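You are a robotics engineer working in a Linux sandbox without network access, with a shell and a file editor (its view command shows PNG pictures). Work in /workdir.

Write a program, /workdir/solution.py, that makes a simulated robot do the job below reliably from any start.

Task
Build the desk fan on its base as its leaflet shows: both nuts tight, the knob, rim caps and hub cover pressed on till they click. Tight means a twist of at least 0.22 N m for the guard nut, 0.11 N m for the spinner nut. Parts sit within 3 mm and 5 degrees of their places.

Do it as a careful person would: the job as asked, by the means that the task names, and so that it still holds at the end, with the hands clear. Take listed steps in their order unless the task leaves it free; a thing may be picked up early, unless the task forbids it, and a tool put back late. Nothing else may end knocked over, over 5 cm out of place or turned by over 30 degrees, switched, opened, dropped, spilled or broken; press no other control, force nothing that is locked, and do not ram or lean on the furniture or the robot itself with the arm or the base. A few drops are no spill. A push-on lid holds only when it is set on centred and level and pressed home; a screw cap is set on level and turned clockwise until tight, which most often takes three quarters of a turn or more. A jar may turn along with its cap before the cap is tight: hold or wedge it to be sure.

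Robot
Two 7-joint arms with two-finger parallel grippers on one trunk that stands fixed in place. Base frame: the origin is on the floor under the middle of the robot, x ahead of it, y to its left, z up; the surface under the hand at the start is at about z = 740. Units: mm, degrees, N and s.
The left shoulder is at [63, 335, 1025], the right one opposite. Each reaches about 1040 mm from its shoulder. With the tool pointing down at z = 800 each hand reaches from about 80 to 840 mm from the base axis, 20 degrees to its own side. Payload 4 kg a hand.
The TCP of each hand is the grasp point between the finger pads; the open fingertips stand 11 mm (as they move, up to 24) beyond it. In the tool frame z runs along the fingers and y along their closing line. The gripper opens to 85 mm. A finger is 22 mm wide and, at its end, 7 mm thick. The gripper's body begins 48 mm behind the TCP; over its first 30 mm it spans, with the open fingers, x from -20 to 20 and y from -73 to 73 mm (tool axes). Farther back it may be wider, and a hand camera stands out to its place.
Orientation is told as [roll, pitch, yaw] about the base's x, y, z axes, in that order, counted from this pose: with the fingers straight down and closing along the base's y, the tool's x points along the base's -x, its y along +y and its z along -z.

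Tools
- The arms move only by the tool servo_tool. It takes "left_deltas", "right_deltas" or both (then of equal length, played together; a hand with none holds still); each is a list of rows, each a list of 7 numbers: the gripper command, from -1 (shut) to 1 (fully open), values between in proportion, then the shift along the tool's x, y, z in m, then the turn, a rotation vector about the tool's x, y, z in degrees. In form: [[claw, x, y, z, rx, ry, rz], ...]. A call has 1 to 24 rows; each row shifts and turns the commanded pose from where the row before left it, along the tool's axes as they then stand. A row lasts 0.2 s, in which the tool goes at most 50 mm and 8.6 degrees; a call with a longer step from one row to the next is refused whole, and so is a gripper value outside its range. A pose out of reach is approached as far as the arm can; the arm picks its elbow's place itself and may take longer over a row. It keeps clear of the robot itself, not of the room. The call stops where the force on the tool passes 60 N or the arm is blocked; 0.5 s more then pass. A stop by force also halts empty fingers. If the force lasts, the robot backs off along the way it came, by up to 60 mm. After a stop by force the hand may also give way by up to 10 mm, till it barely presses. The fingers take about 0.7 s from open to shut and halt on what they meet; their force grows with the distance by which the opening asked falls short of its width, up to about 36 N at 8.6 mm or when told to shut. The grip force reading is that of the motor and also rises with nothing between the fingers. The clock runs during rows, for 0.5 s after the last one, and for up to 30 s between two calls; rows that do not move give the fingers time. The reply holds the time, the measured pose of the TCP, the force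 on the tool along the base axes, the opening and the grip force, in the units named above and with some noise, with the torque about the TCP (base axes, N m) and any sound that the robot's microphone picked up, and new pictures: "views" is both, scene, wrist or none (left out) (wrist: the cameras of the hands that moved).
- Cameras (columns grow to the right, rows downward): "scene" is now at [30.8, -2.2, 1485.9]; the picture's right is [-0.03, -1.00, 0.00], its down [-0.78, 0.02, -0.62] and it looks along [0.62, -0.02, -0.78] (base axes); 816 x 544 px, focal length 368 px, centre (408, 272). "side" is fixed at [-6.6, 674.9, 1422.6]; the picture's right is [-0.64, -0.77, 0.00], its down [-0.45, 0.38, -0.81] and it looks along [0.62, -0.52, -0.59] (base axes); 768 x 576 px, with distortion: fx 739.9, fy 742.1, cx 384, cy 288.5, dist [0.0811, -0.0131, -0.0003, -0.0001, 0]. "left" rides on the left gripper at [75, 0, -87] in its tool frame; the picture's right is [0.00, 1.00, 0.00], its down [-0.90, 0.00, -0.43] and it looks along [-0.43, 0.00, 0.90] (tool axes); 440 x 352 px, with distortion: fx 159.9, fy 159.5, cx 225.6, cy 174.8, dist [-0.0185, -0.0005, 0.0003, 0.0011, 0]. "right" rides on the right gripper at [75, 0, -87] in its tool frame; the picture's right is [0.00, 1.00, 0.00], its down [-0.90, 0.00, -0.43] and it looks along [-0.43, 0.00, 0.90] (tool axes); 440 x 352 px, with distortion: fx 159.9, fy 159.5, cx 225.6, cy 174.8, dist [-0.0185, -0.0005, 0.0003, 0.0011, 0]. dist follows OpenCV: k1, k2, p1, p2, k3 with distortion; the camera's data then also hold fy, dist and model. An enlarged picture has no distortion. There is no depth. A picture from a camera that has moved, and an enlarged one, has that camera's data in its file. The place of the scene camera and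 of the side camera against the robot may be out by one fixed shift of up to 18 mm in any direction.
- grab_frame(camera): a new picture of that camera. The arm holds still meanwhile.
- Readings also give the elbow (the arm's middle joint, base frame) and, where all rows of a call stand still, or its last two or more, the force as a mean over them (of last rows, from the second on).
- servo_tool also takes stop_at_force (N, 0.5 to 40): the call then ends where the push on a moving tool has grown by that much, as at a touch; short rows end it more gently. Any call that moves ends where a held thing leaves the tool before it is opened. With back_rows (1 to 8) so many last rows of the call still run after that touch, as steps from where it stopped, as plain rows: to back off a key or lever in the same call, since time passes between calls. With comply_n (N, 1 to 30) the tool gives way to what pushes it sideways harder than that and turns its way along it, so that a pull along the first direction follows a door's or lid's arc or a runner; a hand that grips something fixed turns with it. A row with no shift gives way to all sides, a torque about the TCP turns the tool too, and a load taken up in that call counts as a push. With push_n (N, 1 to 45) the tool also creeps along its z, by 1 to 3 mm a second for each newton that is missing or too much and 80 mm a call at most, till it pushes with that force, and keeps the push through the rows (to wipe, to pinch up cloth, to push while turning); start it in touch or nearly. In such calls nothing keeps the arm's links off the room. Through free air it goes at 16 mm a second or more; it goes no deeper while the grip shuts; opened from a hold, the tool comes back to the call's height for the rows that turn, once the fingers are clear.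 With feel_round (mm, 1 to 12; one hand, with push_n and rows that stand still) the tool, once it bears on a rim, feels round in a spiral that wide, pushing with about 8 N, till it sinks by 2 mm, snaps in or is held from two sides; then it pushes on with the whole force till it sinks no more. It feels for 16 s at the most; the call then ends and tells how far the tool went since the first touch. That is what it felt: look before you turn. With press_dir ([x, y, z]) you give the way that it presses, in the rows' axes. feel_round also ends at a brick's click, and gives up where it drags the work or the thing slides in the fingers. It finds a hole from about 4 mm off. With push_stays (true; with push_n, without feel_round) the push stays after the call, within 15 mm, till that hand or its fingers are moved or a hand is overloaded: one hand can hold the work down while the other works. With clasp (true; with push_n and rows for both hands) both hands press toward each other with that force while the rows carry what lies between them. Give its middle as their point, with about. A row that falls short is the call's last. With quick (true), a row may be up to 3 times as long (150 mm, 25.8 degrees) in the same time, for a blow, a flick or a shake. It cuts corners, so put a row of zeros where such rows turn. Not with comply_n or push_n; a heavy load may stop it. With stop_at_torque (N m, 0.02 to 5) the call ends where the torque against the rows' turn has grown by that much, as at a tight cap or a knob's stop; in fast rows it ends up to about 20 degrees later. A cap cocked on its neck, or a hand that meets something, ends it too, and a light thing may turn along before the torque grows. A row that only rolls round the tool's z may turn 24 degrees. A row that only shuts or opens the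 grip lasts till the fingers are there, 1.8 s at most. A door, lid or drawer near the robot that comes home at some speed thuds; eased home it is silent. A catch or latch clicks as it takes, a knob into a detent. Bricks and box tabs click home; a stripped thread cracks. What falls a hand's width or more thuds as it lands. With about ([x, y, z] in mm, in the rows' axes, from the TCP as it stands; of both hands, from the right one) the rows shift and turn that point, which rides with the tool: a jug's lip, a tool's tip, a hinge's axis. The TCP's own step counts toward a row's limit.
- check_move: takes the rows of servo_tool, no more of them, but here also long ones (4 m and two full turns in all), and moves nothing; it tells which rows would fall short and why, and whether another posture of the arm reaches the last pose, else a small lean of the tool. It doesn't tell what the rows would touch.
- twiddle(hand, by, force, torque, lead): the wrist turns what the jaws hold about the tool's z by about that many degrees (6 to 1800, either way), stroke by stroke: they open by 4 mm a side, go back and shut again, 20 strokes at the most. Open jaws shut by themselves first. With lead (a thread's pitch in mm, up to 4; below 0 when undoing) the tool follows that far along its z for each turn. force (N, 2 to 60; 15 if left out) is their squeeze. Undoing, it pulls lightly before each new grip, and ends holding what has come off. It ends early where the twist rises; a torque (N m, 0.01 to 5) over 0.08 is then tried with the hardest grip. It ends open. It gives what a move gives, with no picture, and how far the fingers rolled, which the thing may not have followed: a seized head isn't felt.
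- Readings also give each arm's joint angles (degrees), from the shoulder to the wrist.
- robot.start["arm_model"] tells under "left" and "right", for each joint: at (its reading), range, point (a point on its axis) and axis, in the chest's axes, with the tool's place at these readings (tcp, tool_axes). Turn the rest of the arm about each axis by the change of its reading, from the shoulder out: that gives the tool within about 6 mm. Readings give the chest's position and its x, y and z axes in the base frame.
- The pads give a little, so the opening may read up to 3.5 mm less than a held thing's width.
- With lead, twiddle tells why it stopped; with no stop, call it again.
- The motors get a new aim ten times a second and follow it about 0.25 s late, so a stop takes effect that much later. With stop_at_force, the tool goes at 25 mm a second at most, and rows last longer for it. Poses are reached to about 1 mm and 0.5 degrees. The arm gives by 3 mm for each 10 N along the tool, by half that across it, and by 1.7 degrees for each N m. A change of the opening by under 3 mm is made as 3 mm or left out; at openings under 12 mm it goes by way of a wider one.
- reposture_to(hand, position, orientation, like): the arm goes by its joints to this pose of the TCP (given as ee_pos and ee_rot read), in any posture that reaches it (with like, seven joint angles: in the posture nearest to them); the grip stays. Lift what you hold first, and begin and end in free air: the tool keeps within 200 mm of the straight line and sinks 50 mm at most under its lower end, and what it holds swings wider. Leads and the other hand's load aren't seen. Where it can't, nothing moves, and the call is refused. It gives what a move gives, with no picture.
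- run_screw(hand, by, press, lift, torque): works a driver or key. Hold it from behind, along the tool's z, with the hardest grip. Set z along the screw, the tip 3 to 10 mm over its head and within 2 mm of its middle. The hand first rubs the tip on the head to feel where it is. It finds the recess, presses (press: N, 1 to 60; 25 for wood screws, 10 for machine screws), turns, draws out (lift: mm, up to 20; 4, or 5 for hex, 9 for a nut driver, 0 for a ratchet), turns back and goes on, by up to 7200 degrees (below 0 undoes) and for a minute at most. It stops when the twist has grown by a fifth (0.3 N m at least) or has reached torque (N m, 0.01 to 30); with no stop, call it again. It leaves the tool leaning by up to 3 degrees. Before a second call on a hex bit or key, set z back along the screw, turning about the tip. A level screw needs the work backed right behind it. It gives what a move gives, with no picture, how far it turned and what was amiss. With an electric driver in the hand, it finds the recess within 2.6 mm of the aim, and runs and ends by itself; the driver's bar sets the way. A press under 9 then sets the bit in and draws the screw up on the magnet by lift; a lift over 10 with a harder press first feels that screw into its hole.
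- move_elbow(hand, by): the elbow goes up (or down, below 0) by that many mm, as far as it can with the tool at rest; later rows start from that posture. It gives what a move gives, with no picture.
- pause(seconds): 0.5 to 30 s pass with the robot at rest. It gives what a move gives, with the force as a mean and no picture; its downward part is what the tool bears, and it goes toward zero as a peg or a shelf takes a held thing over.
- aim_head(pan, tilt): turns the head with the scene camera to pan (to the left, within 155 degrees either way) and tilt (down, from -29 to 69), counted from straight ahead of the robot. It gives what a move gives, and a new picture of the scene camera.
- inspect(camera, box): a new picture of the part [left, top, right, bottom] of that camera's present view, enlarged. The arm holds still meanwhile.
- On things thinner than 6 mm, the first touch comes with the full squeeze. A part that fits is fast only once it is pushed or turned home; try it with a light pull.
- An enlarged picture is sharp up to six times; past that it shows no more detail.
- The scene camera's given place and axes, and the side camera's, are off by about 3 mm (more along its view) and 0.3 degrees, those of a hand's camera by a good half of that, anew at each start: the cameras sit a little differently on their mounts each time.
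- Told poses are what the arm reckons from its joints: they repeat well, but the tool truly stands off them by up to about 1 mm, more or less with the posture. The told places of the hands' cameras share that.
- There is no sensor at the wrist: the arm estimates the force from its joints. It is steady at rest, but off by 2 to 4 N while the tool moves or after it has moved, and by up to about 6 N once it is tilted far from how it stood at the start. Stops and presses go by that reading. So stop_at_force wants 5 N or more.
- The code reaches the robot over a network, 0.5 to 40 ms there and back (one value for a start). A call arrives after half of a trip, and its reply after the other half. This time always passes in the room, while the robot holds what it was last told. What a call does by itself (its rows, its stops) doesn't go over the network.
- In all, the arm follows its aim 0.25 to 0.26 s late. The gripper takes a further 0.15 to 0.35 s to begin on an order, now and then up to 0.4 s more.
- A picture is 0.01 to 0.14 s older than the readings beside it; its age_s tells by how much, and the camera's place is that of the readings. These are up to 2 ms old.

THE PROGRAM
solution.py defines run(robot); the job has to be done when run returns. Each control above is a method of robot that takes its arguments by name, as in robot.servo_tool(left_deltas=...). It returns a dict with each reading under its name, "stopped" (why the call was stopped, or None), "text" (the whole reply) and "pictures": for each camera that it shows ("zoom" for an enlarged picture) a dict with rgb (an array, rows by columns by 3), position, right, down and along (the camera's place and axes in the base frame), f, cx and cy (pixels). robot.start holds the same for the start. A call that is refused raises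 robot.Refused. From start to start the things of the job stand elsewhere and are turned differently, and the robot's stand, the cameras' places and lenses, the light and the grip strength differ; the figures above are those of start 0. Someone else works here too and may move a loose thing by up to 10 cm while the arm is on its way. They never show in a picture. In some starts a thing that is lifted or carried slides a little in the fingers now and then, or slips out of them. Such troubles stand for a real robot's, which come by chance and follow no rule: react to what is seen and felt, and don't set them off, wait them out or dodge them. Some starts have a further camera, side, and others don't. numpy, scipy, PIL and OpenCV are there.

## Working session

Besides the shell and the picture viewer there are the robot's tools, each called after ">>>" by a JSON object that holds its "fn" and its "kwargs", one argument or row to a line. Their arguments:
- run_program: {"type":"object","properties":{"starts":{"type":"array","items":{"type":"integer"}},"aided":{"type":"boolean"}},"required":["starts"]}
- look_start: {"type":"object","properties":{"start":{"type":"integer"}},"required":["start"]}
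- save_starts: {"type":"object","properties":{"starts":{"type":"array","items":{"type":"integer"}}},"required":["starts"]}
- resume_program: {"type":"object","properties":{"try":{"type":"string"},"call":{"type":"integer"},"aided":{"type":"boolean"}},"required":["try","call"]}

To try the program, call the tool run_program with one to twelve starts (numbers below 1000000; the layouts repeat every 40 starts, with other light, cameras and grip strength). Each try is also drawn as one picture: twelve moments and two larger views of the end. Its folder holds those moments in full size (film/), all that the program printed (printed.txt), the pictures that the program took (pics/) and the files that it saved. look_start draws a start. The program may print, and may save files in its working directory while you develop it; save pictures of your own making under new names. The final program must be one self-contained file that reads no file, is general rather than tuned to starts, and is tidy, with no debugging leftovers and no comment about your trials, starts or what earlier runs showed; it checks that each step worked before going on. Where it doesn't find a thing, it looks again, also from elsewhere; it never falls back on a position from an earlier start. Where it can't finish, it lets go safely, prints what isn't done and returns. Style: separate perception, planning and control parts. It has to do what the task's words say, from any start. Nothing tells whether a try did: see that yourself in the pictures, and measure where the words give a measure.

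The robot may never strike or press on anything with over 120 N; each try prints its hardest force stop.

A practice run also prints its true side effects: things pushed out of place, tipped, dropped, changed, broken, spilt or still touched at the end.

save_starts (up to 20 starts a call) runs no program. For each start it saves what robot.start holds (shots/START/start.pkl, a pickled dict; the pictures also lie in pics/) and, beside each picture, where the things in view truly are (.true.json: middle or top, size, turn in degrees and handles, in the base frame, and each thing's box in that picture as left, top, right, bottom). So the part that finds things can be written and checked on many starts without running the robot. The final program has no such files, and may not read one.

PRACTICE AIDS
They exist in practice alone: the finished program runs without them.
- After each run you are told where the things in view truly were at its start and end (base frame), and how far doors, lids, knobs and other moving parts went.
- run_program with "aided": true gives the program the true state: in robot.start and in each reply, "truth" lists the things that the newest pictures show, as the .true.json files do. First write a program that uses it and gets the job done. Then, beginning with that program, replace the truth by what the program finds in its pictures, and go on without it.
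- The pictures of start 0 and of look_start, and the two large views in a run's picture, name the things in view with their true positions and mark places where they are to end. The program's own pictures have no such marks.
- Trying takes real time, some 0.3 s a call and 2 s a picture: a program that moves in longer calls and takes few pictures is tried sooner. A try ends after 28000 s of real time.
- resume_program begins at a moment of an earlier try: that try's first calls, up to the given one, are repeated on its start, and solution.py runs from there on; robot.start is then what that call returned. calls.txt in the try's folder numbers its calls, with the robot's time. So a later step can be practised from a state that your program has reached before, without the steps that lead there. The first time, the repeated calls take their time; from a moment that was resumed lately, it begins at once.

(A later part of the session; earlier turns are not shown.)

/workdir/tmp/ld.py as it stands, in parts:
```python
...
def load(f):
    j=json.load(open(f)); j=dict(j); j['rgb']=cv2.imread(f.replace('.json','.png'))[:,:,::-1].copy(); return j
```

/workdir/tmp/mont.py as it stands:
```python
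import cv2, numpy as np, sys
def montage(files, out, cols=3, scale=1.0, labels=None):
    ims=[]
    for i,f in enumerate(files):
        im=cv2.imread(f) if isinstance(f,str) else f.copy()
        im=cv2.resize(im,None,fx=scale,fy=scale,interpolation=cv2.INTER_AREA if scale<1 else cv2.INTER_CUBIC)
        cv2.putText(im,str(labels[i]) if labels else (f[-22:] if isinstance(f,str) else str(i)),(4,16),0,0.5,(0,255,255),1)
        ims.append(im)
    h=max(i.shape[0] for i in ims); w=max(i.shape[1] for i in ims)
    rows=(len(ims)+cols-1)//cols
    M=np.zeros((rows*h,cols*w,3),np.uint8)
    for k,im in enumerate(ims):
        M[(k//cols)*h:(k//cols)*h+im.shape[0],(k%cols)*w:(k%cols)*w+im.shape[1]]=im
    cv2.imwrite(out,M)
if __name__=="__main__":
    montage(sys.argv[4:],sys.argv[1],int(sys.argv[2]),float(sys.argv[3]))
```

```bash
cd /workdir && cat src/f_plan.py src/g_control.py
```

```text
# ============================================================================
# Planning: the leaflet's steps, what stands where, and how the hands take things
# ============================================================================

TRAVEL_Z, HOVER_Z = 985.0, 840.0
FINGER_ROOM = 11.0


class Step:
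    """One part onto its host. Heights are those of the part's foot over the table: where it
    meets the fan, where it comes to rest, and where it is once pressed or screwed home."""

    def __init__(self, part, host, mouth, rest, home=None, at=(0, 0, 0), torque=None):
        self.part, self.host, self.at, self.torque = part, host, np.array(at, float), torque
        self.mouth, self.rest, self.home = mouth, rest, home or rest
        self.clicks = home is not None and torque is None


LEAFLET = [
    Step(KNOB, BASE, 40, 29, home=28.3, at=SPINDLE),
    Step(REAR_GUARD, BASE, 157, 100.2),
    Step(GUARD_NUT, BASE, 157, 110, home=104.2, torque=0.45),
    Step(PROPELLER, BASE, 157, 121),
    Step(SPINNER, BASE, 157, 153, home=147, torque=0.22),
    Step(DOME, REAR_GUARD, 163, 136.2),
    *[Step(RIM_CAP, REAR_GUARD, 152, 143, home=142.2, at=heading(a) * PEG_CIRCLE)
      for a in PEG_ANGLES],
    Step(HUB_COVER, DOME, 183, 171.3, home=170.3),
]


class Thing:
    """A part and where it is."""

    def __init__(self, part, pose):
        self.part, self.pose = part, pose


class World:
    """The table, the loose things on it, and the fan with the parts that it has so far."""

    def __init__(self):
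        self.table, self.fan = None, None
        self.built, self.loose = [(BASE, Pose())], []

    def fan_parts(self):
        return [(part, self.fan @ local) for part, local in self.built]

    def parts(self, but=None):
        return self.fan_parts() + [(t.part, t.pose) for t in self.loose if t is not but]

    def seat(self, step, height):
        """The pose of a step's part, at this height over the table."""
        host = self.fan @ next(local for part, local in self.built if part is step.host)
        return Pose.level(np.r_[host(step.at)[:2], TABLE_Z + height], host.yaw + bearing(step.at))

    def heights(self, points, parts):
        """The top of whatever stands on the table at these points."""
        heights = self.table.height(points)
        for part, pose in parts:
            near = np.linalg.norm(points[:, :2] - pose.p[:2], axis=1) < part.radius + 5
            if near.any():
                eye = pose.p + 1e5 * UP
                rays = unit(points[near] - eye)
                tops = eye[2] + first_hit(eye, rays, [(part.cover, pose)])[0] * rays[:, 2]
                heights[near] = np.maximum(heights[near], tops)
        return heights


def hand_hull(width, margin):
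    """Points under each piece of a hand that opens round something so wide, in the tool frame."""
    tip, half = fingertip(width), width / 2
    back = half + FINGER_ROOM / 2
    sheets = [(-38, 38, -38, 38, -75), (58, 102, -20, 20, -75), (30, 78, -47, 47, -138),
              (-46, 46, -46, 46, -170), (-20, 20, -back - 42, back + 42, tip - 52)]
    for reach, thick, z in ((11, 7, tip), (14, 15, tip - 18), (15, 27, tip - 34)):
        sheets += [(-reach, reach, half + margin, back + thick, z),
                   (-reach, reach, -back - thick, -half - margin, z)]
    return np.array([[(x, y, z + (0.5 if z == tip else margin))
                      for x in np.linspace(x0 - margin, x1 + margin, 7)
                      for y in np.linspace(y0 - margin, y1 + margin, 7)]
                     for x0, x1, y0, y1, z in sheets])


def crowding(world, parts, tools, width):
    """For each tool pose, a cost that grows as the hand comes near other things."""
    costs = np.zeros(len(tools))
    for margin, weight in ((0, 20), (3, 4), (9, 1)):
        hull = hand_hull(width, margin)
        points = np.array([tool(hull) for tool in tools])
        hits = (world.heights(points.reshape(-1, 3), parts).reshape(points.shape[:3])
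                > points[..., 2])
        costs += weight * (hits.any(2) + 2 * hits.mean(2)).sum(1)
    return costs


class Reach:
    """Where an arm can put its tool, from the robot's model of it."""

    def __init__(self, model, chest):
        joints = np.array(model["point"])
        self.shoulder = chest + joints[1]
        self.length = np.linalg.norm(joints[[3, 5]] - joints[[1, 3]], axis=1).sum() - 14
        self.hand = np.linalg.norm(model["tcp"] - joints[5])

    def outward(self, point):
        return unit((point - self.shoulder) * [1, 1, 0])

    def distance(self, point):
        return float(np.linalg.norm((point - self.shoulder)[:2]))

    def shortfall(self, tool):
        """How much nearer to the shoulder the wrist would have to be."""
        wrist = tool([0, 0, -self.hand])
        level = np.sqrt(max(self.length ** 2 - (wrist - self.shoulder)[2] ** 2, 0))
        return max(self.distance(wrist) - level, 0.0)

    def drawn_in(self, tool):
        return tool.shifted(-self.outward(tool.p) * self.shortfall(tool))

    def leant(self, tool, pivot):
        """The pose, with the wrist leant toward the shoulder about a pivot till it is in reach."""
        axis = np.cross(self.outward(tool.p), UP)
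        for angle in np.arange(0, 30.1, 1.0):
            swing = turn(axis * angle)
            leant = Pose(pivot + swing @ (tool.p - pivot) + UP * 0.2 * angle, swing @ tool.R)
            if not self.shortfall(leant):
                break
        return leant

    def strain(self, tool):
        """A cost for a pose out of reach, or near the end of the last joint's range."""
        roll = abs(wrap(bearing(tool.R[:, 0]) - bearing(self.outward(tool.p))))
        return 5 * self.shortfall(tool) + roll / 120 + max(roll - 135, 0) ** 2 / 40


def plan_grip(world, reach, thing, offset=0.0):
    """The tool pose that takes a thing best; its middle lies offset from the pads' middle."""
    part, pose = thing.part, thing.pose
    holds = part.holds or [Pose.level((0, 0, 0), yaw) for yaw in range(0, 360, 10)]
    over_rim = RIM_Z + 1.5 - pose.p[2]
    tips = [part.tips] + ([over_rim] if part.tips < over_rim < part.height - 3 else [])
    tools, costs = [], []
    for height in tips:
        for hold in holds:
            between = pose(hold.p + UP * height)
            tool = tool_pose(between + UP * fingertip(part.width), pose.yaw + hold.yaw)
            tool = reach.leant(tool @ Pose((offset, 0, 0)), between)
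            tools.append(tool)
            askew = abs(tool.R[2, 1]) * max(part.width, 30)
            sag = 3 * abs(tool.R[:, 0] @ pose.R[:, 0]) if part is BASE else 0
            costs.append(reach.strain(tool) + 3 * askew + 40 * (1 + tool.R[2, 2]) + sag
                         + 1.0 * (height - part.tips))
    others = [(other, at) for other, at in world.parts(but=thing) if other is not BASE
              or part is not BASE]
    return tools[np.argmin(costs + crowding(world, others, tools, part.width))]


def expected_grasp(tool, thing):
    """A thing's pose in the tool's frame, once the pads have centred and squared it."""
    part, grasp = thing.part, tool.inverse() @ thing.pose
    axis = unit(grasp.R[:, 2] * [1, 0, 1])
    along = grasp.R[:, 0] if part.period else np.array([-1.0, 0.0, 0.0])
    across = unit(np.cross(axis, along))
    foot = grasp.p if part.holds else grasp.p * [1, 0, 1]
    return Pose(foot, np.stack([np.cross(across, axis), across, axis], 1))


def plan_placing(world, reach, part, grasp, seat, lift=25.0):
    """The turn of a seat at which a held part goes onto it best, and the cost of that."""
    seats = [seat @ Pose.level((0, 0, 0), yaw) for yaw in np.arange(0, 360, part.period or 15)]
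    tools = [turned @ grasp.inverse() for turned in seats]
    costs = crowding(world, world.parts(), tools, part.width)
    costs += [reach.strain(tool.shifted(UP * lift)) + reach.distance(tool.p) / 200
              for tool in tools]
    return seat.inverse() @ seats[costs.argmin()], costs.min()


def plan_offset(world, reach, step):
    """A rim cap is held at that edge of the pads which will face the fan."""
    if step.part is not RIM_CAP:
        return 0.0
    height = step.part.tips + fingertip(step.part.width)
    seat = world.seat(step, step.rest)
    return min((4.5, -4.5), key=lambda offset: plan_placing(
        world, reach, step.part, Pose((-offset, 0, height), FINGERS_DOWN), seat)[1])


def plan_lookout(reach, part, grasp, tool):
    """A pose high over the seat from which the held part leaves the fan in sight."""
    high = Pose([*tool.p[:2], TRAVEL_Z], tool.R)
    if part.radius < 30:
        return reach.drawn_in(high)
    sides = (np.sign(grasp.p[1]),) if part.holds else (1, -1)
    aside = [reach.drawn_in(high @ Pose((-30, side * (part.radius + 30), 0))) for side in sides]
    return min(aside, key=lambda pose: reach.distance(pose.p))


def plan_clear_spot(world, reach, part, near):
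    """Flat room for a part and the hand that takes it, as near to a point as there is any."""
    ring = np.array([heading(a) * share for a in range(0, 360, 20) for share in (0.4, 0.7, 1)])
    spots = np.array([(x, y, TABLE_Z) for x in range(280, 760, 20) for y in range(-560, 561, 20)],
                     float)
    around = (spots[:, None] + ring * (part.radius + 35)).reshape(-1, 3)
    heights = world.heights(around, world.parts()).reshape(len(spots), -1)
    distances = np.array([reach.distance(spot) for spot in spots])
    costs = (100 * np.ptp(heights, axis=1) + 100 * (heights.max(1) > TRAY_Z)
             + 10 * np.clip(np.abs(distances - 480) - 160, 0, None)
             + 10 * np.clip(210 - np.linalg.norm(spots - world.fan.p, axis=1), 0, None)
             + np.linalg.norm((spots - near)[:, :2], axis=1))
    spot = spots[costs.argmin()]
    return np.r_[spot[:2], world.table.ground(spot)]


def plan_base_shift(world, reaches):
    """A shift over free table that brings the base well within the reach of both hands."""
    def outline(margin):
        return world.fan([np.r_[corner, 0] + heading(a) * (30 + margin)
                          for corner in PLATE_CORNERS for a in range(0, 360, 30)]
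                         + [(x, side * (61.5 + margin), 0) for x in (0, 31, 62) for side in (1, -1)])

    loose = [(thing.part, thing.pose) for thing in world.loose]
    shifts = [np.array([x, y, 0.0]) for x in range(0, -330, -10) for y in range(-100, 101, 10)]

    def cost(shift):
        shaft = world.fan.p + shift
        way = np.concatenate([outline(3) + share * shift for share in np.linspace(0.1, 1, 10)])
        on_the_way = world.heights(way, loose)
        return (30 * ((on_the_way > TABLE_Z) & (on_the_way < CLUTTER_Z)).sum()
                + 200 * (world.heights(outline(8) + shift, loose) > TABLE_Z).sum()
                + 20 * (world.table.height(outline(25) + shift) == CLUTTER_Z).sum()
                + sum(2 * max(reach.distance(shaft) - 580, 0) for reach in reaches)
                + sum(2 * max(190 - np.linalg.norm((pose.p - shaft)[:2]), 0) for _, pose in loose)
                + 0.1 * np.linalg.norm(shift) + 10 * shift.any())

    return min(shifts, key=cost)


def plan_steadying(world, reach):
    """A leant pose whose shut fingertips rest on the base's plate, clear of the other hand."""
    side = np.sign(world.fan.inverse()(reach.shoulder)[1])
    spot = world.fan([100, side * 41, 28.2])
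    tools, costs = [], []
    for swing in (-15, 0, 15, 30, 45):
        outward = world.fan.yaw + side * (90 - swing)
        for lean in (40, 50):
            for roll in (0, 60, -60, 90, -90):
                tool = tool_pose(spot, outward, lean) @ Pose((0, 0, -fingertip(0)), turn(UP * roll))
                tools.append(tool)
                hull = tool(hand_hull(0, 0).reshape(-1, 3)) - world.fan.p
                swept = (np.linalg.norm(hull[:, :2], axis=1) < 125) & (hull[:, 2] > 160)
                cramped = max(330 - np.linalg.norm(tool([0, 0, -reach.hand]) - reach.shoulder), 0)
                costs.append(5 * reach.shortfall(tool) + swept.sum() + cramped / 3
                             + abs(roll) / 60 + abs(swing - 15) / 30)
    raised = [tool.shifted(UP * 14) for tool in tools]
    return tools[np.argmin(costs + crowding(world, world.parts(), raised, 0))]


# ============================================================================
# Control: the robot's tools behind a small interface
# ============================================================================

ROW_SHIFT, ROW_TURN, ROW_ROLL, MAX_ROWS = 45.0, 8.0, 22.0, 24
STROKE_ROWS = 11
TOUCH = 7.0


class Trouble(Exception):
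    """A step did not go as it should."""


class Link:
    """The robot with its newest readings, and the count of the clicks that it has heard."""

    def __init__(self, robot):
        self.robot, self.reading, self.clicks = robot, dict(robot.start), 0

    def call(self, tool, **arguments):
        try:
            reply = getattr(self.robot, tool)(**arguments)
        except self.robot.Refused as refusal:
            raise Trouble(f"{tool} was refused: {refusal}") from None
        self.reading.update(reply)
        self.clicks += any(word in str(reply.get("heard")) for word in ("snap", "click"))
        return reply


class Camera:
    """One camera: takes enlarged pictures of places in the room."""

    def __init__(self, link, name):
        self.link, self.name = link, name
        self.whole = link.robot.start["pictures"][name]
        self.mount, self.gains = Pose(), np.ones(3)

    def pose(self):
        return camera_pose(self.whole)

    def screens(self):
        return []

    def view(self, picture):
        return View(picture, self.mount, self.gains, self.screens())

    def look(self, points=None):
        """A view that just holds these points, or all that the camera sees."""
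        size = np.array(self.whole["rgb"].shape[1::-1])
        low, high = np.zeros(2), size.astype(float)
        if points is not None:
            local = (self.pose() @ self.mount).inverse()(points)
            pixels = (local[:, :2] / np.maximum(local[:, 2:], 10) * self.whole["f"]
                      + [self.whole["cx"], self.whole["cy"]])
            pixels = np.clip(pixels, 0, size)
            span = size * np.clip((np.ptp(pixels, axis=0) / size).max(), 1 / 6, 1)
            low = np.clip((pixels.min(0) + pixels.max(0) - span) / 2, 0, size - span)
            high = low + span
        box = [int(round(v)) for v in (*low, *high)]
        return self.view(self.link.call("inspect", camera=self.name, box=box)["pictures"]["zoom"])


class HeadCamera(Camera):

    def aim(self, pan, tilt):
        self.whole = self.link.call("aim_head", pan=pan, tilt=tilt)["pictures"]["scene"]


class HandCamera(Camera):

    def __init__(self, link, arm):
        super().__init__(link, arm.side)
        self.arm = arm
        self.in_tool = arm.pose.inverse() @ camera_pose(self.whole)

    def pose(self):
        return self.arm.pose @ self.in_tool

    def screens(self):
        return [(hand_solids(self.arm.opening), self.arm.pose)]


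class Arm:
    """One arm: straight moves of its tool, its gripper, and its camera."""

    def __init__(self, link, side):
        self.link, self.side = link, side
        model = link.robot.start["arm_model"][side]
        self.reach = Reach(model, np.array(link.reading["chest position"]))
        self.wrist_sense = -np.sign(np.dot(model["axis"][6], model["tool_axes"][2]))
        self.claw, self.aim = 1.0, self.pose
        self.held, self.grasp = None, None
        self.camera = HandCamera(link, self)

    def read(self, name):
        return np.array(self.link.reading[f"{self.side}_{name}"], float)

    @property
    def pose(self):
        attitude = Rotation.from_euler("xyz", self.read("ee_rot"), degrees=True).as_matrix()
        return Pose(self.read("ee_pos"), attitude @ FINGERS_DOWN)

    @property
    def opening(self):
        return float(self.read("gripper_width"))

    @property
    def push(self):
        return float(self.read("wrist_force")[2])

    @property
    def wrist(self):
        """The last joint's angle, counted the way the tool's yaw is."""
        return float(self.wrist_sense * self.read("joint angles")[6])

    def holds(self, part):
        return abs(self.opening - part.width) < 2.0

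    def _yaw_change(self, target):
        """The way round to the target's yaw that keeps the last joint within its range."""
        change = wrap(yaw_and_tilt(target)[0] - yaw_and_tilt(self.aim)[0])
        swing = wrap(bearing(self.reach.outward(target.p)) - bearing(self.reach.outward(self.aim.p)))
        if abs(change) < 10 and abs(swing) < 10:
            return change
        return min((change - 360, change, change + 360), key=lambda c: abs(self.wrist + c - swing))

    def rows_to(self, target, step=ROW_SHIFT):
        start = self.aim
        (yaw, tilt), (_, end_tilt) = yaw_and_tilt(start), yaw_and_tilt(target)
        change = self._yaw_change(target)
        count = int(np.ceil(max(np.linalg.norm(target.p - start.p) / step, 1e-3,
                                (abs(change) + np.linalg.norm(end_tilt - tilt)) / ROW_TURN)))
        rows, before = [], start
        for share in np.arange(1, count + 1) / count:
            pose = Pose(start.p + share * (target.p - start.p),
                        turn(tilt + share * (end_tilt - tilt)) @ turn(UP * (yaw + share * change))
                        @ FINGERS_DOWN)
            change_in_tool = before.inverse() @ pose
            rows.append([self.claw, *(change_in_tool.p / 1000), *rotvec_of(change_in_tool.R)])
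            before = pose
        return rows

    def play(self, rows, **options):
        """Runs rows; gives the reason for a stop, or None."""
        for first in range(0, len(rows), MAX_ROWS):
            batch = [[float(v) for v in row] for row in rows[first:first + MAX_ROWS]]
            reply = self.link.call("servo_tool", **{f"{self.side}_deltas": batch}, **options)
            if reply["stopped"]:
                self.aim = self.pose
                return reply["stopped"]
            for row in batch:
                self.aim = self.aim @ Pose(1000 * np.array(row[1:4]), turn(row[4:]))
        return None

    def still(self, count=1):
        return [[self.claw, 0, 0, 0, 0, 0, 0]] * count

    def move(self, target, step=ROW_SHIFT):
        """A move through free air that has to arrive, with whatever the hand holds."""
        for _ in range(3):
            stopped = self.play(self.rows_to(target, step) + self.still())
            if stopped:
                raise Trouble(f"the {self.side} arm was stopped: {stopped}")
            if self.held and not self.holds(self.held):
                raise Trouble(f"the {self.held.name} is no longer held as it was")
            miss = self.pose.inverse() @ target
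            if np.linalg.norm(miss.p) < 2.0 and np.linalg.norm(rotvec_of(miss.R)) < 1.2:
                return
            self.aim = self.pose
        raise Trouble(f"the {self.side} arm does not reach {target.p.round()}")

    def rise(self, z=TRAVEL_Z, step=ROW_SHIFT):
        if self.aim.p[2] < z - 1:
            self.move(self.reach.drawn_in(Pose([*self.aim.p[:2], z], self.aim.R)), step)

    def travel(self, target):
        """Up, across over everything on the table, and down to the target."""
        if np.linalg.norm((target.p - self.aim.p)[:2]) > 15 or abs(self._yaw_change(target)) > 15:
            self.rise()
            if target.p[2] < TRAVEL_Z - 1:
                self.move(self.reach.drawn_in(Pose([*target.p[:2], TRAVEL_Z], target.R)))
        self.move(target)

    def park(self):
        side = np.sign(self.reach.shoulder[1])
        rest = tool_pose([330, side * 480, 1050], side * 60)
        if np.linalg.norm(self.aim.p - rest.p) > 5:
            self.travel(rest)

    def feel(self, target, force=TOUCH):
        """Moves toward the target till something is touched; tells whether it was."""
        return self.play(self.rows_to(target, 4.0), stop_at_force=force) is not None

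    def set_opening(self, opening):
        """The opening that the fingers take with the next rows."""
        self.claw = float(np.clip(opening / 42.5 - 1, -1, 1))

    def grip(self, opening):
        self.set_opening(opening)
        self.play(self.still())

    def let_go(self, part):
        self.held = None
        self.grip(part.width + FINGER_ROOM)

    def stroke(self, width, feed):
        """One light grip that turns a nut clockwise and follows it down, then back with open jaws."""
        rows = []
        for opening, way in ((width - 3, 1), (width + FINGER_ROOM, -1)):
            self.set_opening(opening)
            sink = feed / STROKE_ROWS / 1000 if way > 0 else 0
            rows += self.still() + [[self.claw, 0, 0, sink, 0, 0, way * ROW_ROLL]] * STROKE_ROWS
        stopped = self.play(rows)
        if stopped:
            raise Trouble(f"the {self.side} arm was stopped: {stopped}")

    def twiddle(self, by, torque):
        """Turns a nut on with the wrist's own strokes; tells whether it came to a stop."""
        reply = self.link.call("twiddle", hand=self.side, by=by, torque=torque, lead=1.0)
        self.aim = self.pose
        self.set_opening(self.opening)
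        return bool(reply["stopped"])
```

```bash
cd /workdir; cat tmp/dbg.py tmp/ld.py tmp/lay.py
```

```text
def overlay(view, model, pose, name=None, scale=1.5):
    o=Outline(view,model,pose)
    im=cv2.resize((255*np.clip(view.rgb[:,:,::-1]/255.,0,1)**0.7).astype(np.uint8),None,fx=scale,fy=scale,interpolation=cv2.INTER_CUBIC)
    if len(o.points):
        off,st=o.find(pose,4)
        for u,d,s in zip(view.project(pose(o.points)),off,st):
            cv2.circle(im,tuple(np.round(((u+.5)*scale-.5)*16).astype(int)),14,(0,255,0) if s>0 and abs(d)<2 else (0,0,255),-1,cv2.LINE_AA,4)
    if name: cv2.imwrite(name+'.jpg',im)
    return im
def show(p): return f"{p.p.round(1)} yaw {p.yaw:.1f} tilt {p.tilt:.1f}"
TRUE_NAMES={'base':'desk fan base','pegged guard':'pegged fan guard','propeller':'fan propeller','domed guard':'domed fan guard','knob':'fan speed knob'}
def true_poses(things,part):
    out=[]
    for t in things:
        if t['name']==TRUE_NAMES.get(part.name,part.name):
            p=np.r_[t['centre'][:2],t['foot_top_z'][0]]; yaw=t['yaw']
            if part is BASE: yaw-=90; p=p-31*heading(yaw)
            if part is PROPELLER: p=p-8*heading(yaw)
            out.append(Pose.level(p,yaw))
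    return out
import pickle,sys,numpy as np,cv2
sys.path.insert(0,'/workdir/tmp')
from mont import montage
def data(n): return pickle.load(open(f'/workdir/runs/019_start{n}/data.pkl','rb'))
def src():
    import glob
    g={}
    exec(''.join(open(f).read() for f in sorted(glob.glob('/workdir/src/[a-y]_*.py')))+open('/workdir/tmp/dbg.py').read(),g)
    return g
import json,glob
def pics(run):
    out=[]
    for f in sorted(glob.glob(f'/workdir/runs/{run}/pics/*_zoom.json')):
        j=json.load(open(f)); out.append((f,j))
    return out
def load(f):
    j=json.load(open(f)); j=dict(j); j['rgb']=cv2.imread(f.replace('.json','.png'))[:,:,::-1].copy(); return j
import json,glob,numpy as np,cv2
def things(n):
    out={}
    for f in sorted(glob.glob(f'/workdir/shots/{n}/pics/*.true.json')):
        for t in json.load(open(f))['things']:
            out[(t['name'],tuple(t.get('centre',t.get('top',[0]))))]=t
    return list(out.values())
if __name__=="__main__":
    ims=[]
    S=0.27
    for n in range(40):
        im=np.full((230,330,3),255,np.uint8)
        P=lambda x,y:(int(165-y*S),int(225-(x-200)*S))
        for t in things(n):
            if 'centre' not in t or 'size' not in t: continue
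            c=t['centre']; s=t['size']; a=np.radians(t.get('yaw',0))
            ex=np.array([np.cos(a),np.sin(a)]); ey=np.array([-ex[1],ex[0]])
            nm=t['name']
            col=(0,0,255) if 'base' in nm else (90,90,90) if 'tray' in nm else (200,80,0) if any(k in nm for k in('guard','nut','cap','knob','cover','prop')) else (0,160,0)
            if col==(200,80,0): cv2.circle(im,P(*c[:2]),max(2,int(max(s[:2])/2*S)),col,1)
            else: cv2.polylines(im,[np.array([P(*(np.array(c[:2])+i*ex*s[0]/2+j*ey*s[1]/2)) for i,j in((1,1),(1,-1),(-1,-1),(-1,1))])],True,col,1)
            if 'base' in nm:
                sh=np.array(c[:2])+31*ey; cv2.circle(im,P(*sh),3,col,-1)
        cv2.circle(im,P(63,335),int(590*S),(0,200,200),1); cv2.circle(im,P(63,-335),int(680*S),(200,0,200),1)
        cv2.putText(im,str(n),(3,14),0,.5,(0,0,0),1); im[:,-1]=0; im[-1]=0
        ims.append(im)
    cv2.imwrite('/workdir/tmp/m.png',np.vstack([np.hstack(ims[i:i+5]) for i in range(0,40,5)]))
```

```bash
cd /workdir && cat tmp/r3.py tmp/r4.py tmp/x.py; cat tmp/e17.py; cat start0/pics/000_scene.json; python3 -c "
import json;j=json.load(open('shots/0/pics/000_scene.true.json'));print(json.dumps(j)[:3500])"
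```

```text
import sys,time; sys.path.insert(0,'/workdir/tmp')
from ld import *
from lay import things
globals().update(src())
np.set_printoptions(precision=0,suppress=True,linewidth=200)
ims=[]
for n in range(12):
    t0=time.time()
    d=data(n); pic=d['over']['pic']; v=View(pic,Pose(),np.ones(3))
    g=colour_gains(v,plan_points(TABLE_Z)[70:290:4,70:-70:4].reshape(-1,3)); v=View(pic,Pose(),g)
    tb=Table(v); sp=Spotter(v,tb); known=[]; out=[]
    for part,c in ((BASE,1),(REAR_GUARD,1),(DOME,1),(PROPELLER,1),(HUB_COVER,1),(GUARD_NUT,1),(KNOB,1),(SPINNER,1),(RIM_CAP,4)):
        f=sp.spot(part,known,c+1); tp=true_poses(things(n),part)
        if part is BASE and f:
            M=Model.of(BASE); p=slide_to_fit(v,M,f[0][1],8,range(0,360,5)); hy=[fit_pose([v],M,Pose.level(p.p,p.yaw+a),(9,9,.1,.01,.01,5),(3,3,2,2)) for a in (0,180)]; out.append(f'{hy[0][1]:.2f},{hy[1][1]:.2f}'); p,s=max(hy,key=lambda h:h[1]); f[0]=(f[0][0],p); off=tp[0].p-p.p; out.append(f'yaw {wrap(p.yaw-tp[0].yaw):.1f} s{s:.2f} off{off[:2]}')
        known+=[(part,p) for s,p in f[:c]]
        e=max([min(np.linalg.norm((p.p+off-q.p)[:2]) for q in tp) for s,p in f[:c]],default=-1)
        out.append(f"{part.name[:4]} {min([s for s,p in f[:c]],default=0):.2f}/{f[c][0] if len(f)>c else 0:.2f} e{e:.0f}")
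    out=[]
    lab,c=ndimage.label(tb.trays)
    for k in range(1,c+1):
        ce,sz,an=cv2.minAreaRect(np.float32(PLAN[lab==k])); T=min([t for t in things(n)+[dict(name='tray',centre=[0,0],yaw=0)] if 'tray' in t['name']],key=lambda t:np.linalg.norm(np.array(t['centre'][:2])-ce))
        out.append(f"{np.array(ce)+off[:2]-T['centre'][:2]} {np.sort(sz)+1} {wrap(an-T['yaw'],90):.1f}")
    print(n,' | '.join(out),round(time.time()-t0,1))
    im=np.clip(v.sample(v.rgb,v.project(plan_points(744)))[:,:,::-1],0,255).astype(np.uint8).copy()
    im[tb.floor==RIM_Z]=(0,0,255); im[~tb.area]//=2
    for part,p in known: cv2.circle(im,tuple(int(c) for c in plan_cells(p.p))[::-1],int(part.radius/2) if part is not BASE else 5,(0,255,255),1)
    ims.append(im[::-1,::-1][30:330,70:640].copy())
montage([ims[i] for i in (0,2,3,6,7,9)],'tmp/m.png',3,1.1)
import sys,time; sys.path.insert(0,'/workdir/tmp')
from ld import *
from lay import things
globals().update(src())
np.set_printoptions(precision=0,suppress=True,linewidth=200)
for n in range(12):
    t0=time.time()
    d=data(n); pic=d['over']['pic']; v=View(pic,Pose(),np.ones(3))
    g=colour_gains(v,plan_points(TABLE_Z)[70:290:4,70:-70:4].reshape(-1,3)); v=View(pic,Pose(),g)
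    w=World(); w.table=Table(v); sp=Spotter(v,w.table)
    b=sp.spot(BASE,[])[0][1]; w.fan=Pose.level(b.p,true_poses(things(n),BASE)[0].yaw)
    for part,c in ((REAR_GUARD,1),(DOME,1),(PROPELLER,1),(HUB_COVER,1),(GUARD_NUT,1),(KNOB,1),(SPINNER,1),(RIM_CAP,4)):
        w.loose+=[Thing(part,Pose.level(p.p,true_poses(things(n),part)[0].yaw)) for s,p in sp.spot(part,w.parts(),c)]
    RS=[Reach(d['start']['arm_model'][s],np.array(d['start']['chest position'])) for s in('left','right')]
    near=lambda p:min(RS,key=lambda r:r.distance(p))
    roll=lambda r,t:wrap(bearing(t.R[:,0])-bearing(r.outward(t.p)))
    lean=lambda t:180-t.tilt
    r=near(w.fan.p); t=plan_grip(w,r,Thing(BASE,w.fan)); sh=plan_base_shift(w,RS); out=[f'base {w.fan.p[:2]} {w.fan.yaw:.0f} r{roll(r,t):.0f} l{lean(t):.0f} sh{sh[:2]}']; w.fan=w.fan.shifted(sh); out.append(f'd{np.array([r.distance(w.fan.p) for r in RS])}')
    for st in LEAFLET:
        th=[t for t in w.loose if t.part is st.part][0]; r=near(th.pose.p); off=plan_offset(w,r,st)
        t=plan_grip(w,r,th,off); c=crowding(w,w.parts(but=th),[t],st.part.width)[0]; w.loose.remove(th); gr=expected_grasp(t,th)
        tu,pc=plan_placing(w,r,st.part,gr,w.seat(st,st.rest)); t2=w.seat(st,st.rest)@tu@gr.inverse()
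        out.append(f"{st.part.name[:3]}{'E' if w.table.on_edge(th.part,th.pose.p) else ''} r{roll(r,t):.0f}"+(f" l{lean(t):.0f}" if lean(t)>.5 else '')+(f" HI" if t.p[2]-th.pose.p[2]-fingertip(st.part.width)>st.part.tips+3 else '')+(f" c{c:.0f}" if c>3 else '')+f">r{roll(r,t2):.0f}"+(f" c{pc:.0f}" if pc>8 else ''))
        w.built.append((st.part,w.fan.inverse()@w.seat(st,st.home)))
        if st.part is GUARD_NUT:
            t=plan_steadying(w,RS[1]); out.append(f'[hold z{t.R[:,2]*10} x{t.R[:,0]*10} c{crowding(w,w.parts(),[t.shifted(UP*14)],0)[0]:.0f}]')
    print(n,' | '.join(out),round(time.time()-t0,1))
np.set_printoptions(suppress=True)
N=[0]
def ov(v,solids,pose,tag):
    N[0]+=1; overlay(v,solids,pose,f'o{N[0]:02d}_{tag}')
def tpose(link,name,k=0):
    t=truth(link,name)[k]
    if 'base' in name:
        yaw=t['yaw']-90; return Pose.level(np.r_[t['centre'][:2],740]-31*heading(yaw),yaw)
    p=np.r_[t['centre'][:2],t['foot_top_z'][0]]
    if 'prop' in name: p=p-8*heading(t['yaw'])
    return Pose.level(p,t['yaw'])
def st(link,*names):
    print('   truth',[(t['name'],t['centre'],t['yaw'],t['tilt'],t['foot_top_z']) for t in link.reading['truth'] if t['name'] in names])
def rep(a,tag=''):
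    t=a.link.reading['text'].splitlines()
    print(tag,'t',a.link.reading['clock'],'p',a.pose.p,'rot',a.read('ee_rot'),'F',a.force,'T',a.read('wrist_torque'),'w',a.opening,[l for l in t if not l.startswith(('left','right','chest','head','clock'))])
def travel(a,tool,z=950):
    if a.aim.p[2]<z-1: a.move(a.aim.shifted(UP*(z-a.aim.p[2])))
    a.move(Pose([tool.p[0],tool.p[1],max(z,tool.p[2])],tool.R))
    if tool.p[2]<z: a.move(tool)
def measure(a,part,pose,reach=4,spread=(3,3,.5,.05,.05,3),screens=(),solids=None,pts=None,turns=(0,)):
    solids=solids or part.solids
    v=a.camera.look(around(pose,part.radius+6,0,part.height) if pts is None else pts,screens)
    s,p=slide_to_fit(v,solids,pose,reach,turns); f=fit_pose([v],solids,p,spread)
    print('  fit',part.name,show(f.pose),round(s,2),round(f.support,2),f.count); ov(v,solids,f.pose,part.name.replace(' ','_')); return f.pose
def pick(a,part,pose,yaw,foot=2.5,width=None):
    width=width or 2*part.radius
    travel(a,tool_pose(pose.p+UP*(part.height+50),yaw))
    pose=measure(a,part,pose)
    a.grip(width+14)
    a.move(tool_pose(pose.p+UP*(foot+fingertip(width)),yaw),step=15)
    a.grip(0); rep(a,'gripped')
    g=a.pose.inverse()@pose
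    a.move(a.aim.shifted(UP*50),step=15)
    return inhand(a,part,g)
def inhand(a,part,g):
    p=measure(a,part,a.pose@g,2,(2,2,.7,2,2,2))
    g2=a.pose.inverse()@p; print('  grasp',g.p.round(2),'->',g2.p.round(2),rotvec_of(g2.R@g.R.T).round(2)); return g2
def tool_for(seat,g,yaw):
    t=seat@g.inverse(); d=wrap(yaw-yaw_and_tilt(t)[0]); return Pose(seat.p,turn(UP*d)@seat.R)@g.inverse()
def calibrate(a,base,yaws):
    views=[]
    for y in yaws:
        travel(a,tool_pose(base.p*[1,1,0]+UP*945,y))
        views.append(a.camera.look(around(base,45,100,150)))
        views.append(a.camera.look(base([[x,y,z] for x in (-66,128) for y in (-62,62) for z in (0,28)])))
    s,b=slide_to_fit(views[0],BASE.solids,base,5)
    a.camera.mount,b=fit_mount(views,BASE.solids,b); print('mount',a.camera.mount.p.round(2),rotvec_of(a.camera.mount.R).round(2),show(b)); return b
class Shim:
    """for resumed runs: merges the saved start with the resumed reply"""
    def __init__(s,robot,n):
        import pickle
        s._r=robot; s.start=pickle.load(open(f'/workdir/shots/{n}/start.pkl','rb')); s.first=dict(s.start); s.now=robot.start
    def __getattr__(s,k): return getattr(s._r,k)
def resumed(robot,n):
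    sh=Shim(robot,n); link=Link(sh); L=Arm(link,'left'); R=Arm(link,'right')
    link.reading.update(robot.start); link.call('pause',seconds=0.5)
    for a in (L,R):
        a.aim=a.pose; a.claw=-1.0 if a.read('grip_force')>10 else min(1.0,a.opening/42.5-1)
    return link,L,R
def run(robot):
    import pickle
    link=Link(robot); L=Arm(link,'left'); R=Arm(link,'right')
    out={'start':{k:v for k,v in robot.start.items() if k not in('pictures',)}}
    def snap(name,cam,box):
        r=link.call('inspect',camera=cam,box=box); out[name]=dict(pic=r['pictures']['zoom'],reading={k:v for k,v in link.reading.items() if k!='pictures'})
    def fingers(a,name):
        w=a.opening/2+12; tip=fingertip(a.opening)
        local=a.camera.in_tool.inverse()([[x,y,z] for x in(-14,14) for y in(-w,w) for z in(tip+4,tip-36)])
        c=a.camera.whole; px=local[:,:2]/local[:,2:]*c['f']+[c['cx'],c['cy']]
        size=np.array([440,352]); span=size*np.clip((np.ptp(px,axis=0)/size).max(),1/6,1); low=np.clip((px.min(0)+px.max(0)-span)/2,0,size-span)
        snap(name,a.side,[int(round(v)) for v in(*low,*(low+span))])
    for a in (L,R): fingers(a,'f85_'+a.side)
    for row in ([1,0.04,0,0,0,0,22],[1,0,0,0.04,0,0,22]):
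        try: print(row,robot.check_move(left_deltas=[row])['text'][:200])
        except robot.Refused as e: print('refused',e)
    rows={}
    for a,s in((L,1),(R,-1)):
        a.claw=40/42.5-1
        rows[a.side]=a.rows_to(tool_pose([330,s*480,1050],s*60))
    n=max(map(len,rows.values()))+1
    for i in range(0,n,24):
        link.call('servo_tool',**{k+'_deltas':[[float(x) for x in r] for r in (v+[[L.claw,0,0,0,0,0,0]]*n)[i:min(n,i+24)]] for k,v in rows.items()})
    print(link.reading['head pan, tilt'],link.reading['left_joint angles'],link.reading['right_joint angles'],L.pose.p,R.pose.p)
    for a in (L,R): fingers(a,'f40_'+a.side)
    r=link.call('aim_head',pan=0,tilt=53); c=r['pictures']['scene']; out['scene']=dict(pic=c)
    local=camera_pose(c).inverse()([[x,y,z] for x in(250,880) for y in(-620,620) for z in (740,)]); px=local[:,:2]/local[:,2:]*c['f']+[c['cx'],c['cy']]
    size=np.array([816,544]); span=size*np.clip((np.ptp(px,axis=0)/size).max(),1/6,1); low=np.clip((px.min(0)+px.max(0)-span)/2,0,size-span)
    snap('over','scene',[int(round(v)) for v in(*low,*(low+span))])
    try:
        r=link.call('servo_tool',left_deltas=[[L.claw,0.02,0,0,0,0,-22]]); print('roll+shift ok')
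    except robot.Refused as e: print('refused',e)
    pickle.dump(out,open('data.pkl','wb'))
{"position": [30.8, -2.2, 1485.9], "right": [-0.0254, -0.9997, 0.0], "down": [-0.7818, 0.0198, -0.6232], "along": [0.623, -0.0158, -0.7821], "f": 367.6, "cx": 408.0, "cy": 272.0, "age_s": 0.042}{"time_s": 0.0, "things": [{"name": "desk fan base", "centre": [599.0, 59.0, 818.0], "size": [124.0, 194.0, 157.0], "yaw": -82.0, "tilt": 0, "foot_top_z": [740.0, 897.0], "box": [347, 224, 403, 311]}, {"name": "pegged fan guard", "centre": [623.0, 307.0, 770.0], "size": [162.0, 162.0, 52.0], "yaw": -82.0, "tilt": 0, "foot_top_z": [744.0, 796.0], "box": [239, 236, 308, 293]}, {"name": "fan propeller", "centre": [545.0, -171.0, 757.0], "size": [125.0, 133.0, 26.0], "yaw": -91.0, "tilt": 0, "foot_top_z": [744.0, 770.0], "box": [442, 270, 495, 314]}, {"name": "domed fan guard", "centre": [640.0, -323.0, 767.0], "size": [162.0, 162.0, 47.0], "yaw": -91.0, "tilt": 0, "foot_top_z": [744.0, 791.0], "box": [490, 235, 557, 287]}, {"name": "guard nut", "centre": [657.0, 453.0, 750.0], "size": [46.0, 46.0, 13.0], "yaw": -82.0, "tilt": 0, "foot_top_z": [744.0, 757.0], "box": [211, 252, 232, 268]}, {"name": "spinner nut", "centre": [587.0, 443.0, 751.0], "size": [26.0, 26.0, 15.0], "yaw": -82.0, "tilt": 0, "foot_top_z": [744.0, 759.0], "box": [211, 275, 224, 287]}, {"name": "rim cap", "centre": [480.0, 371.0, 751.0], "size": [15.0, 15.0, 15.0], "yaw": -82.0, "tilt": 0, "foot_top_z": [744.0, 759.0], "box": [231, 314, 240, 323]}, {"name": "rim cap", "centre": [487.0, 322.0, 751.0], "size": [15.0, 15.0, 15.0], "yaw": -82.0, "tilt": 0, "foot_top_z": [744.0, 759.0], "box": [253, 311, 262, 320]}, {"name": "rim cap", "centre": [495.0, 273.0, 751.0], "size": [15.0, 15.0, 15.0], "yaw": -82.0, "tilt": 0, "foot_top_z":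 [744.0, 759.0], "box": [276, 308, 284, 317]}, {"name": "rim cap", "centre": [502.0, 223.0, 751.0], "size": [15.0, 15.0, 15.0], "yaw": -82.0, "tilt": 0, "foot_top_z": [744.0, 759.0], "box": [298, 305, 306, 314]}, {"name": "hub cover", "centre": [711.0, -127.0, 752.0], "size": [42.0, 42.0, 17.0], "yaw": -105.0, "tilt": 0, "foot_top_z": [744.0, 761.0], "box": [437, 233, 453, 249]}, {"name": "fan speed knob", "centre": [474.0, 429.0, 752.0], "size": [28.0, 28.0, 16.0], "yaw": 113.0, "tilt": 0, "foot_top_z": [744.0, 760.0], "box": [201, 314, 217, 328]}, {"name": "fan nuts tray", "centre": [587.0, 342.0, 745.0], "size": [300.0, 285.0, 11.0], "yaw": -82.0, "tilt": 0, "foot_top_z": [740.0, 751.0], "box": [184, 233, 322, 342]}, {"name": "fan blade tray", "centre": [599.0, -250.0, 745.0], "size": [340.0, 285.0, 11.0], "yaw": -91.0, "tilt": 0, "foot_top_z": [740.0, 751.0], "box": [428, 233, 580, 325]}, {"name": "teal t-shirt", "centre": [864.0, 193.0, 788.0], "corners": [[927.0, 268.0, 805.0], [774.0, 264.0, 747.0], [800.0, 45.0, 751.0], [949.0, 92.0, 746.0]], "top_z": 888.0, "own_corners": [[770.0, 184.0, 749.0], [874.0, 212.0, 746.0], [783.0, 64.0, 756.0], [795.0, 252.0, 745.0]], "lies_open": 0.12, "neck": [974.0, 160.0, 749.0], "box": [294, 153, 376, 208]}, {"name": "laundry tub", "centre": [872.0, 170.0, 782.0], "size": [300.0, 214.0, 85.0], "yaw": -90.0, "tilt": 0, "foot_top_z": [740.0, 825.0], "box": [276, 159, 391, 231]}]}
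```

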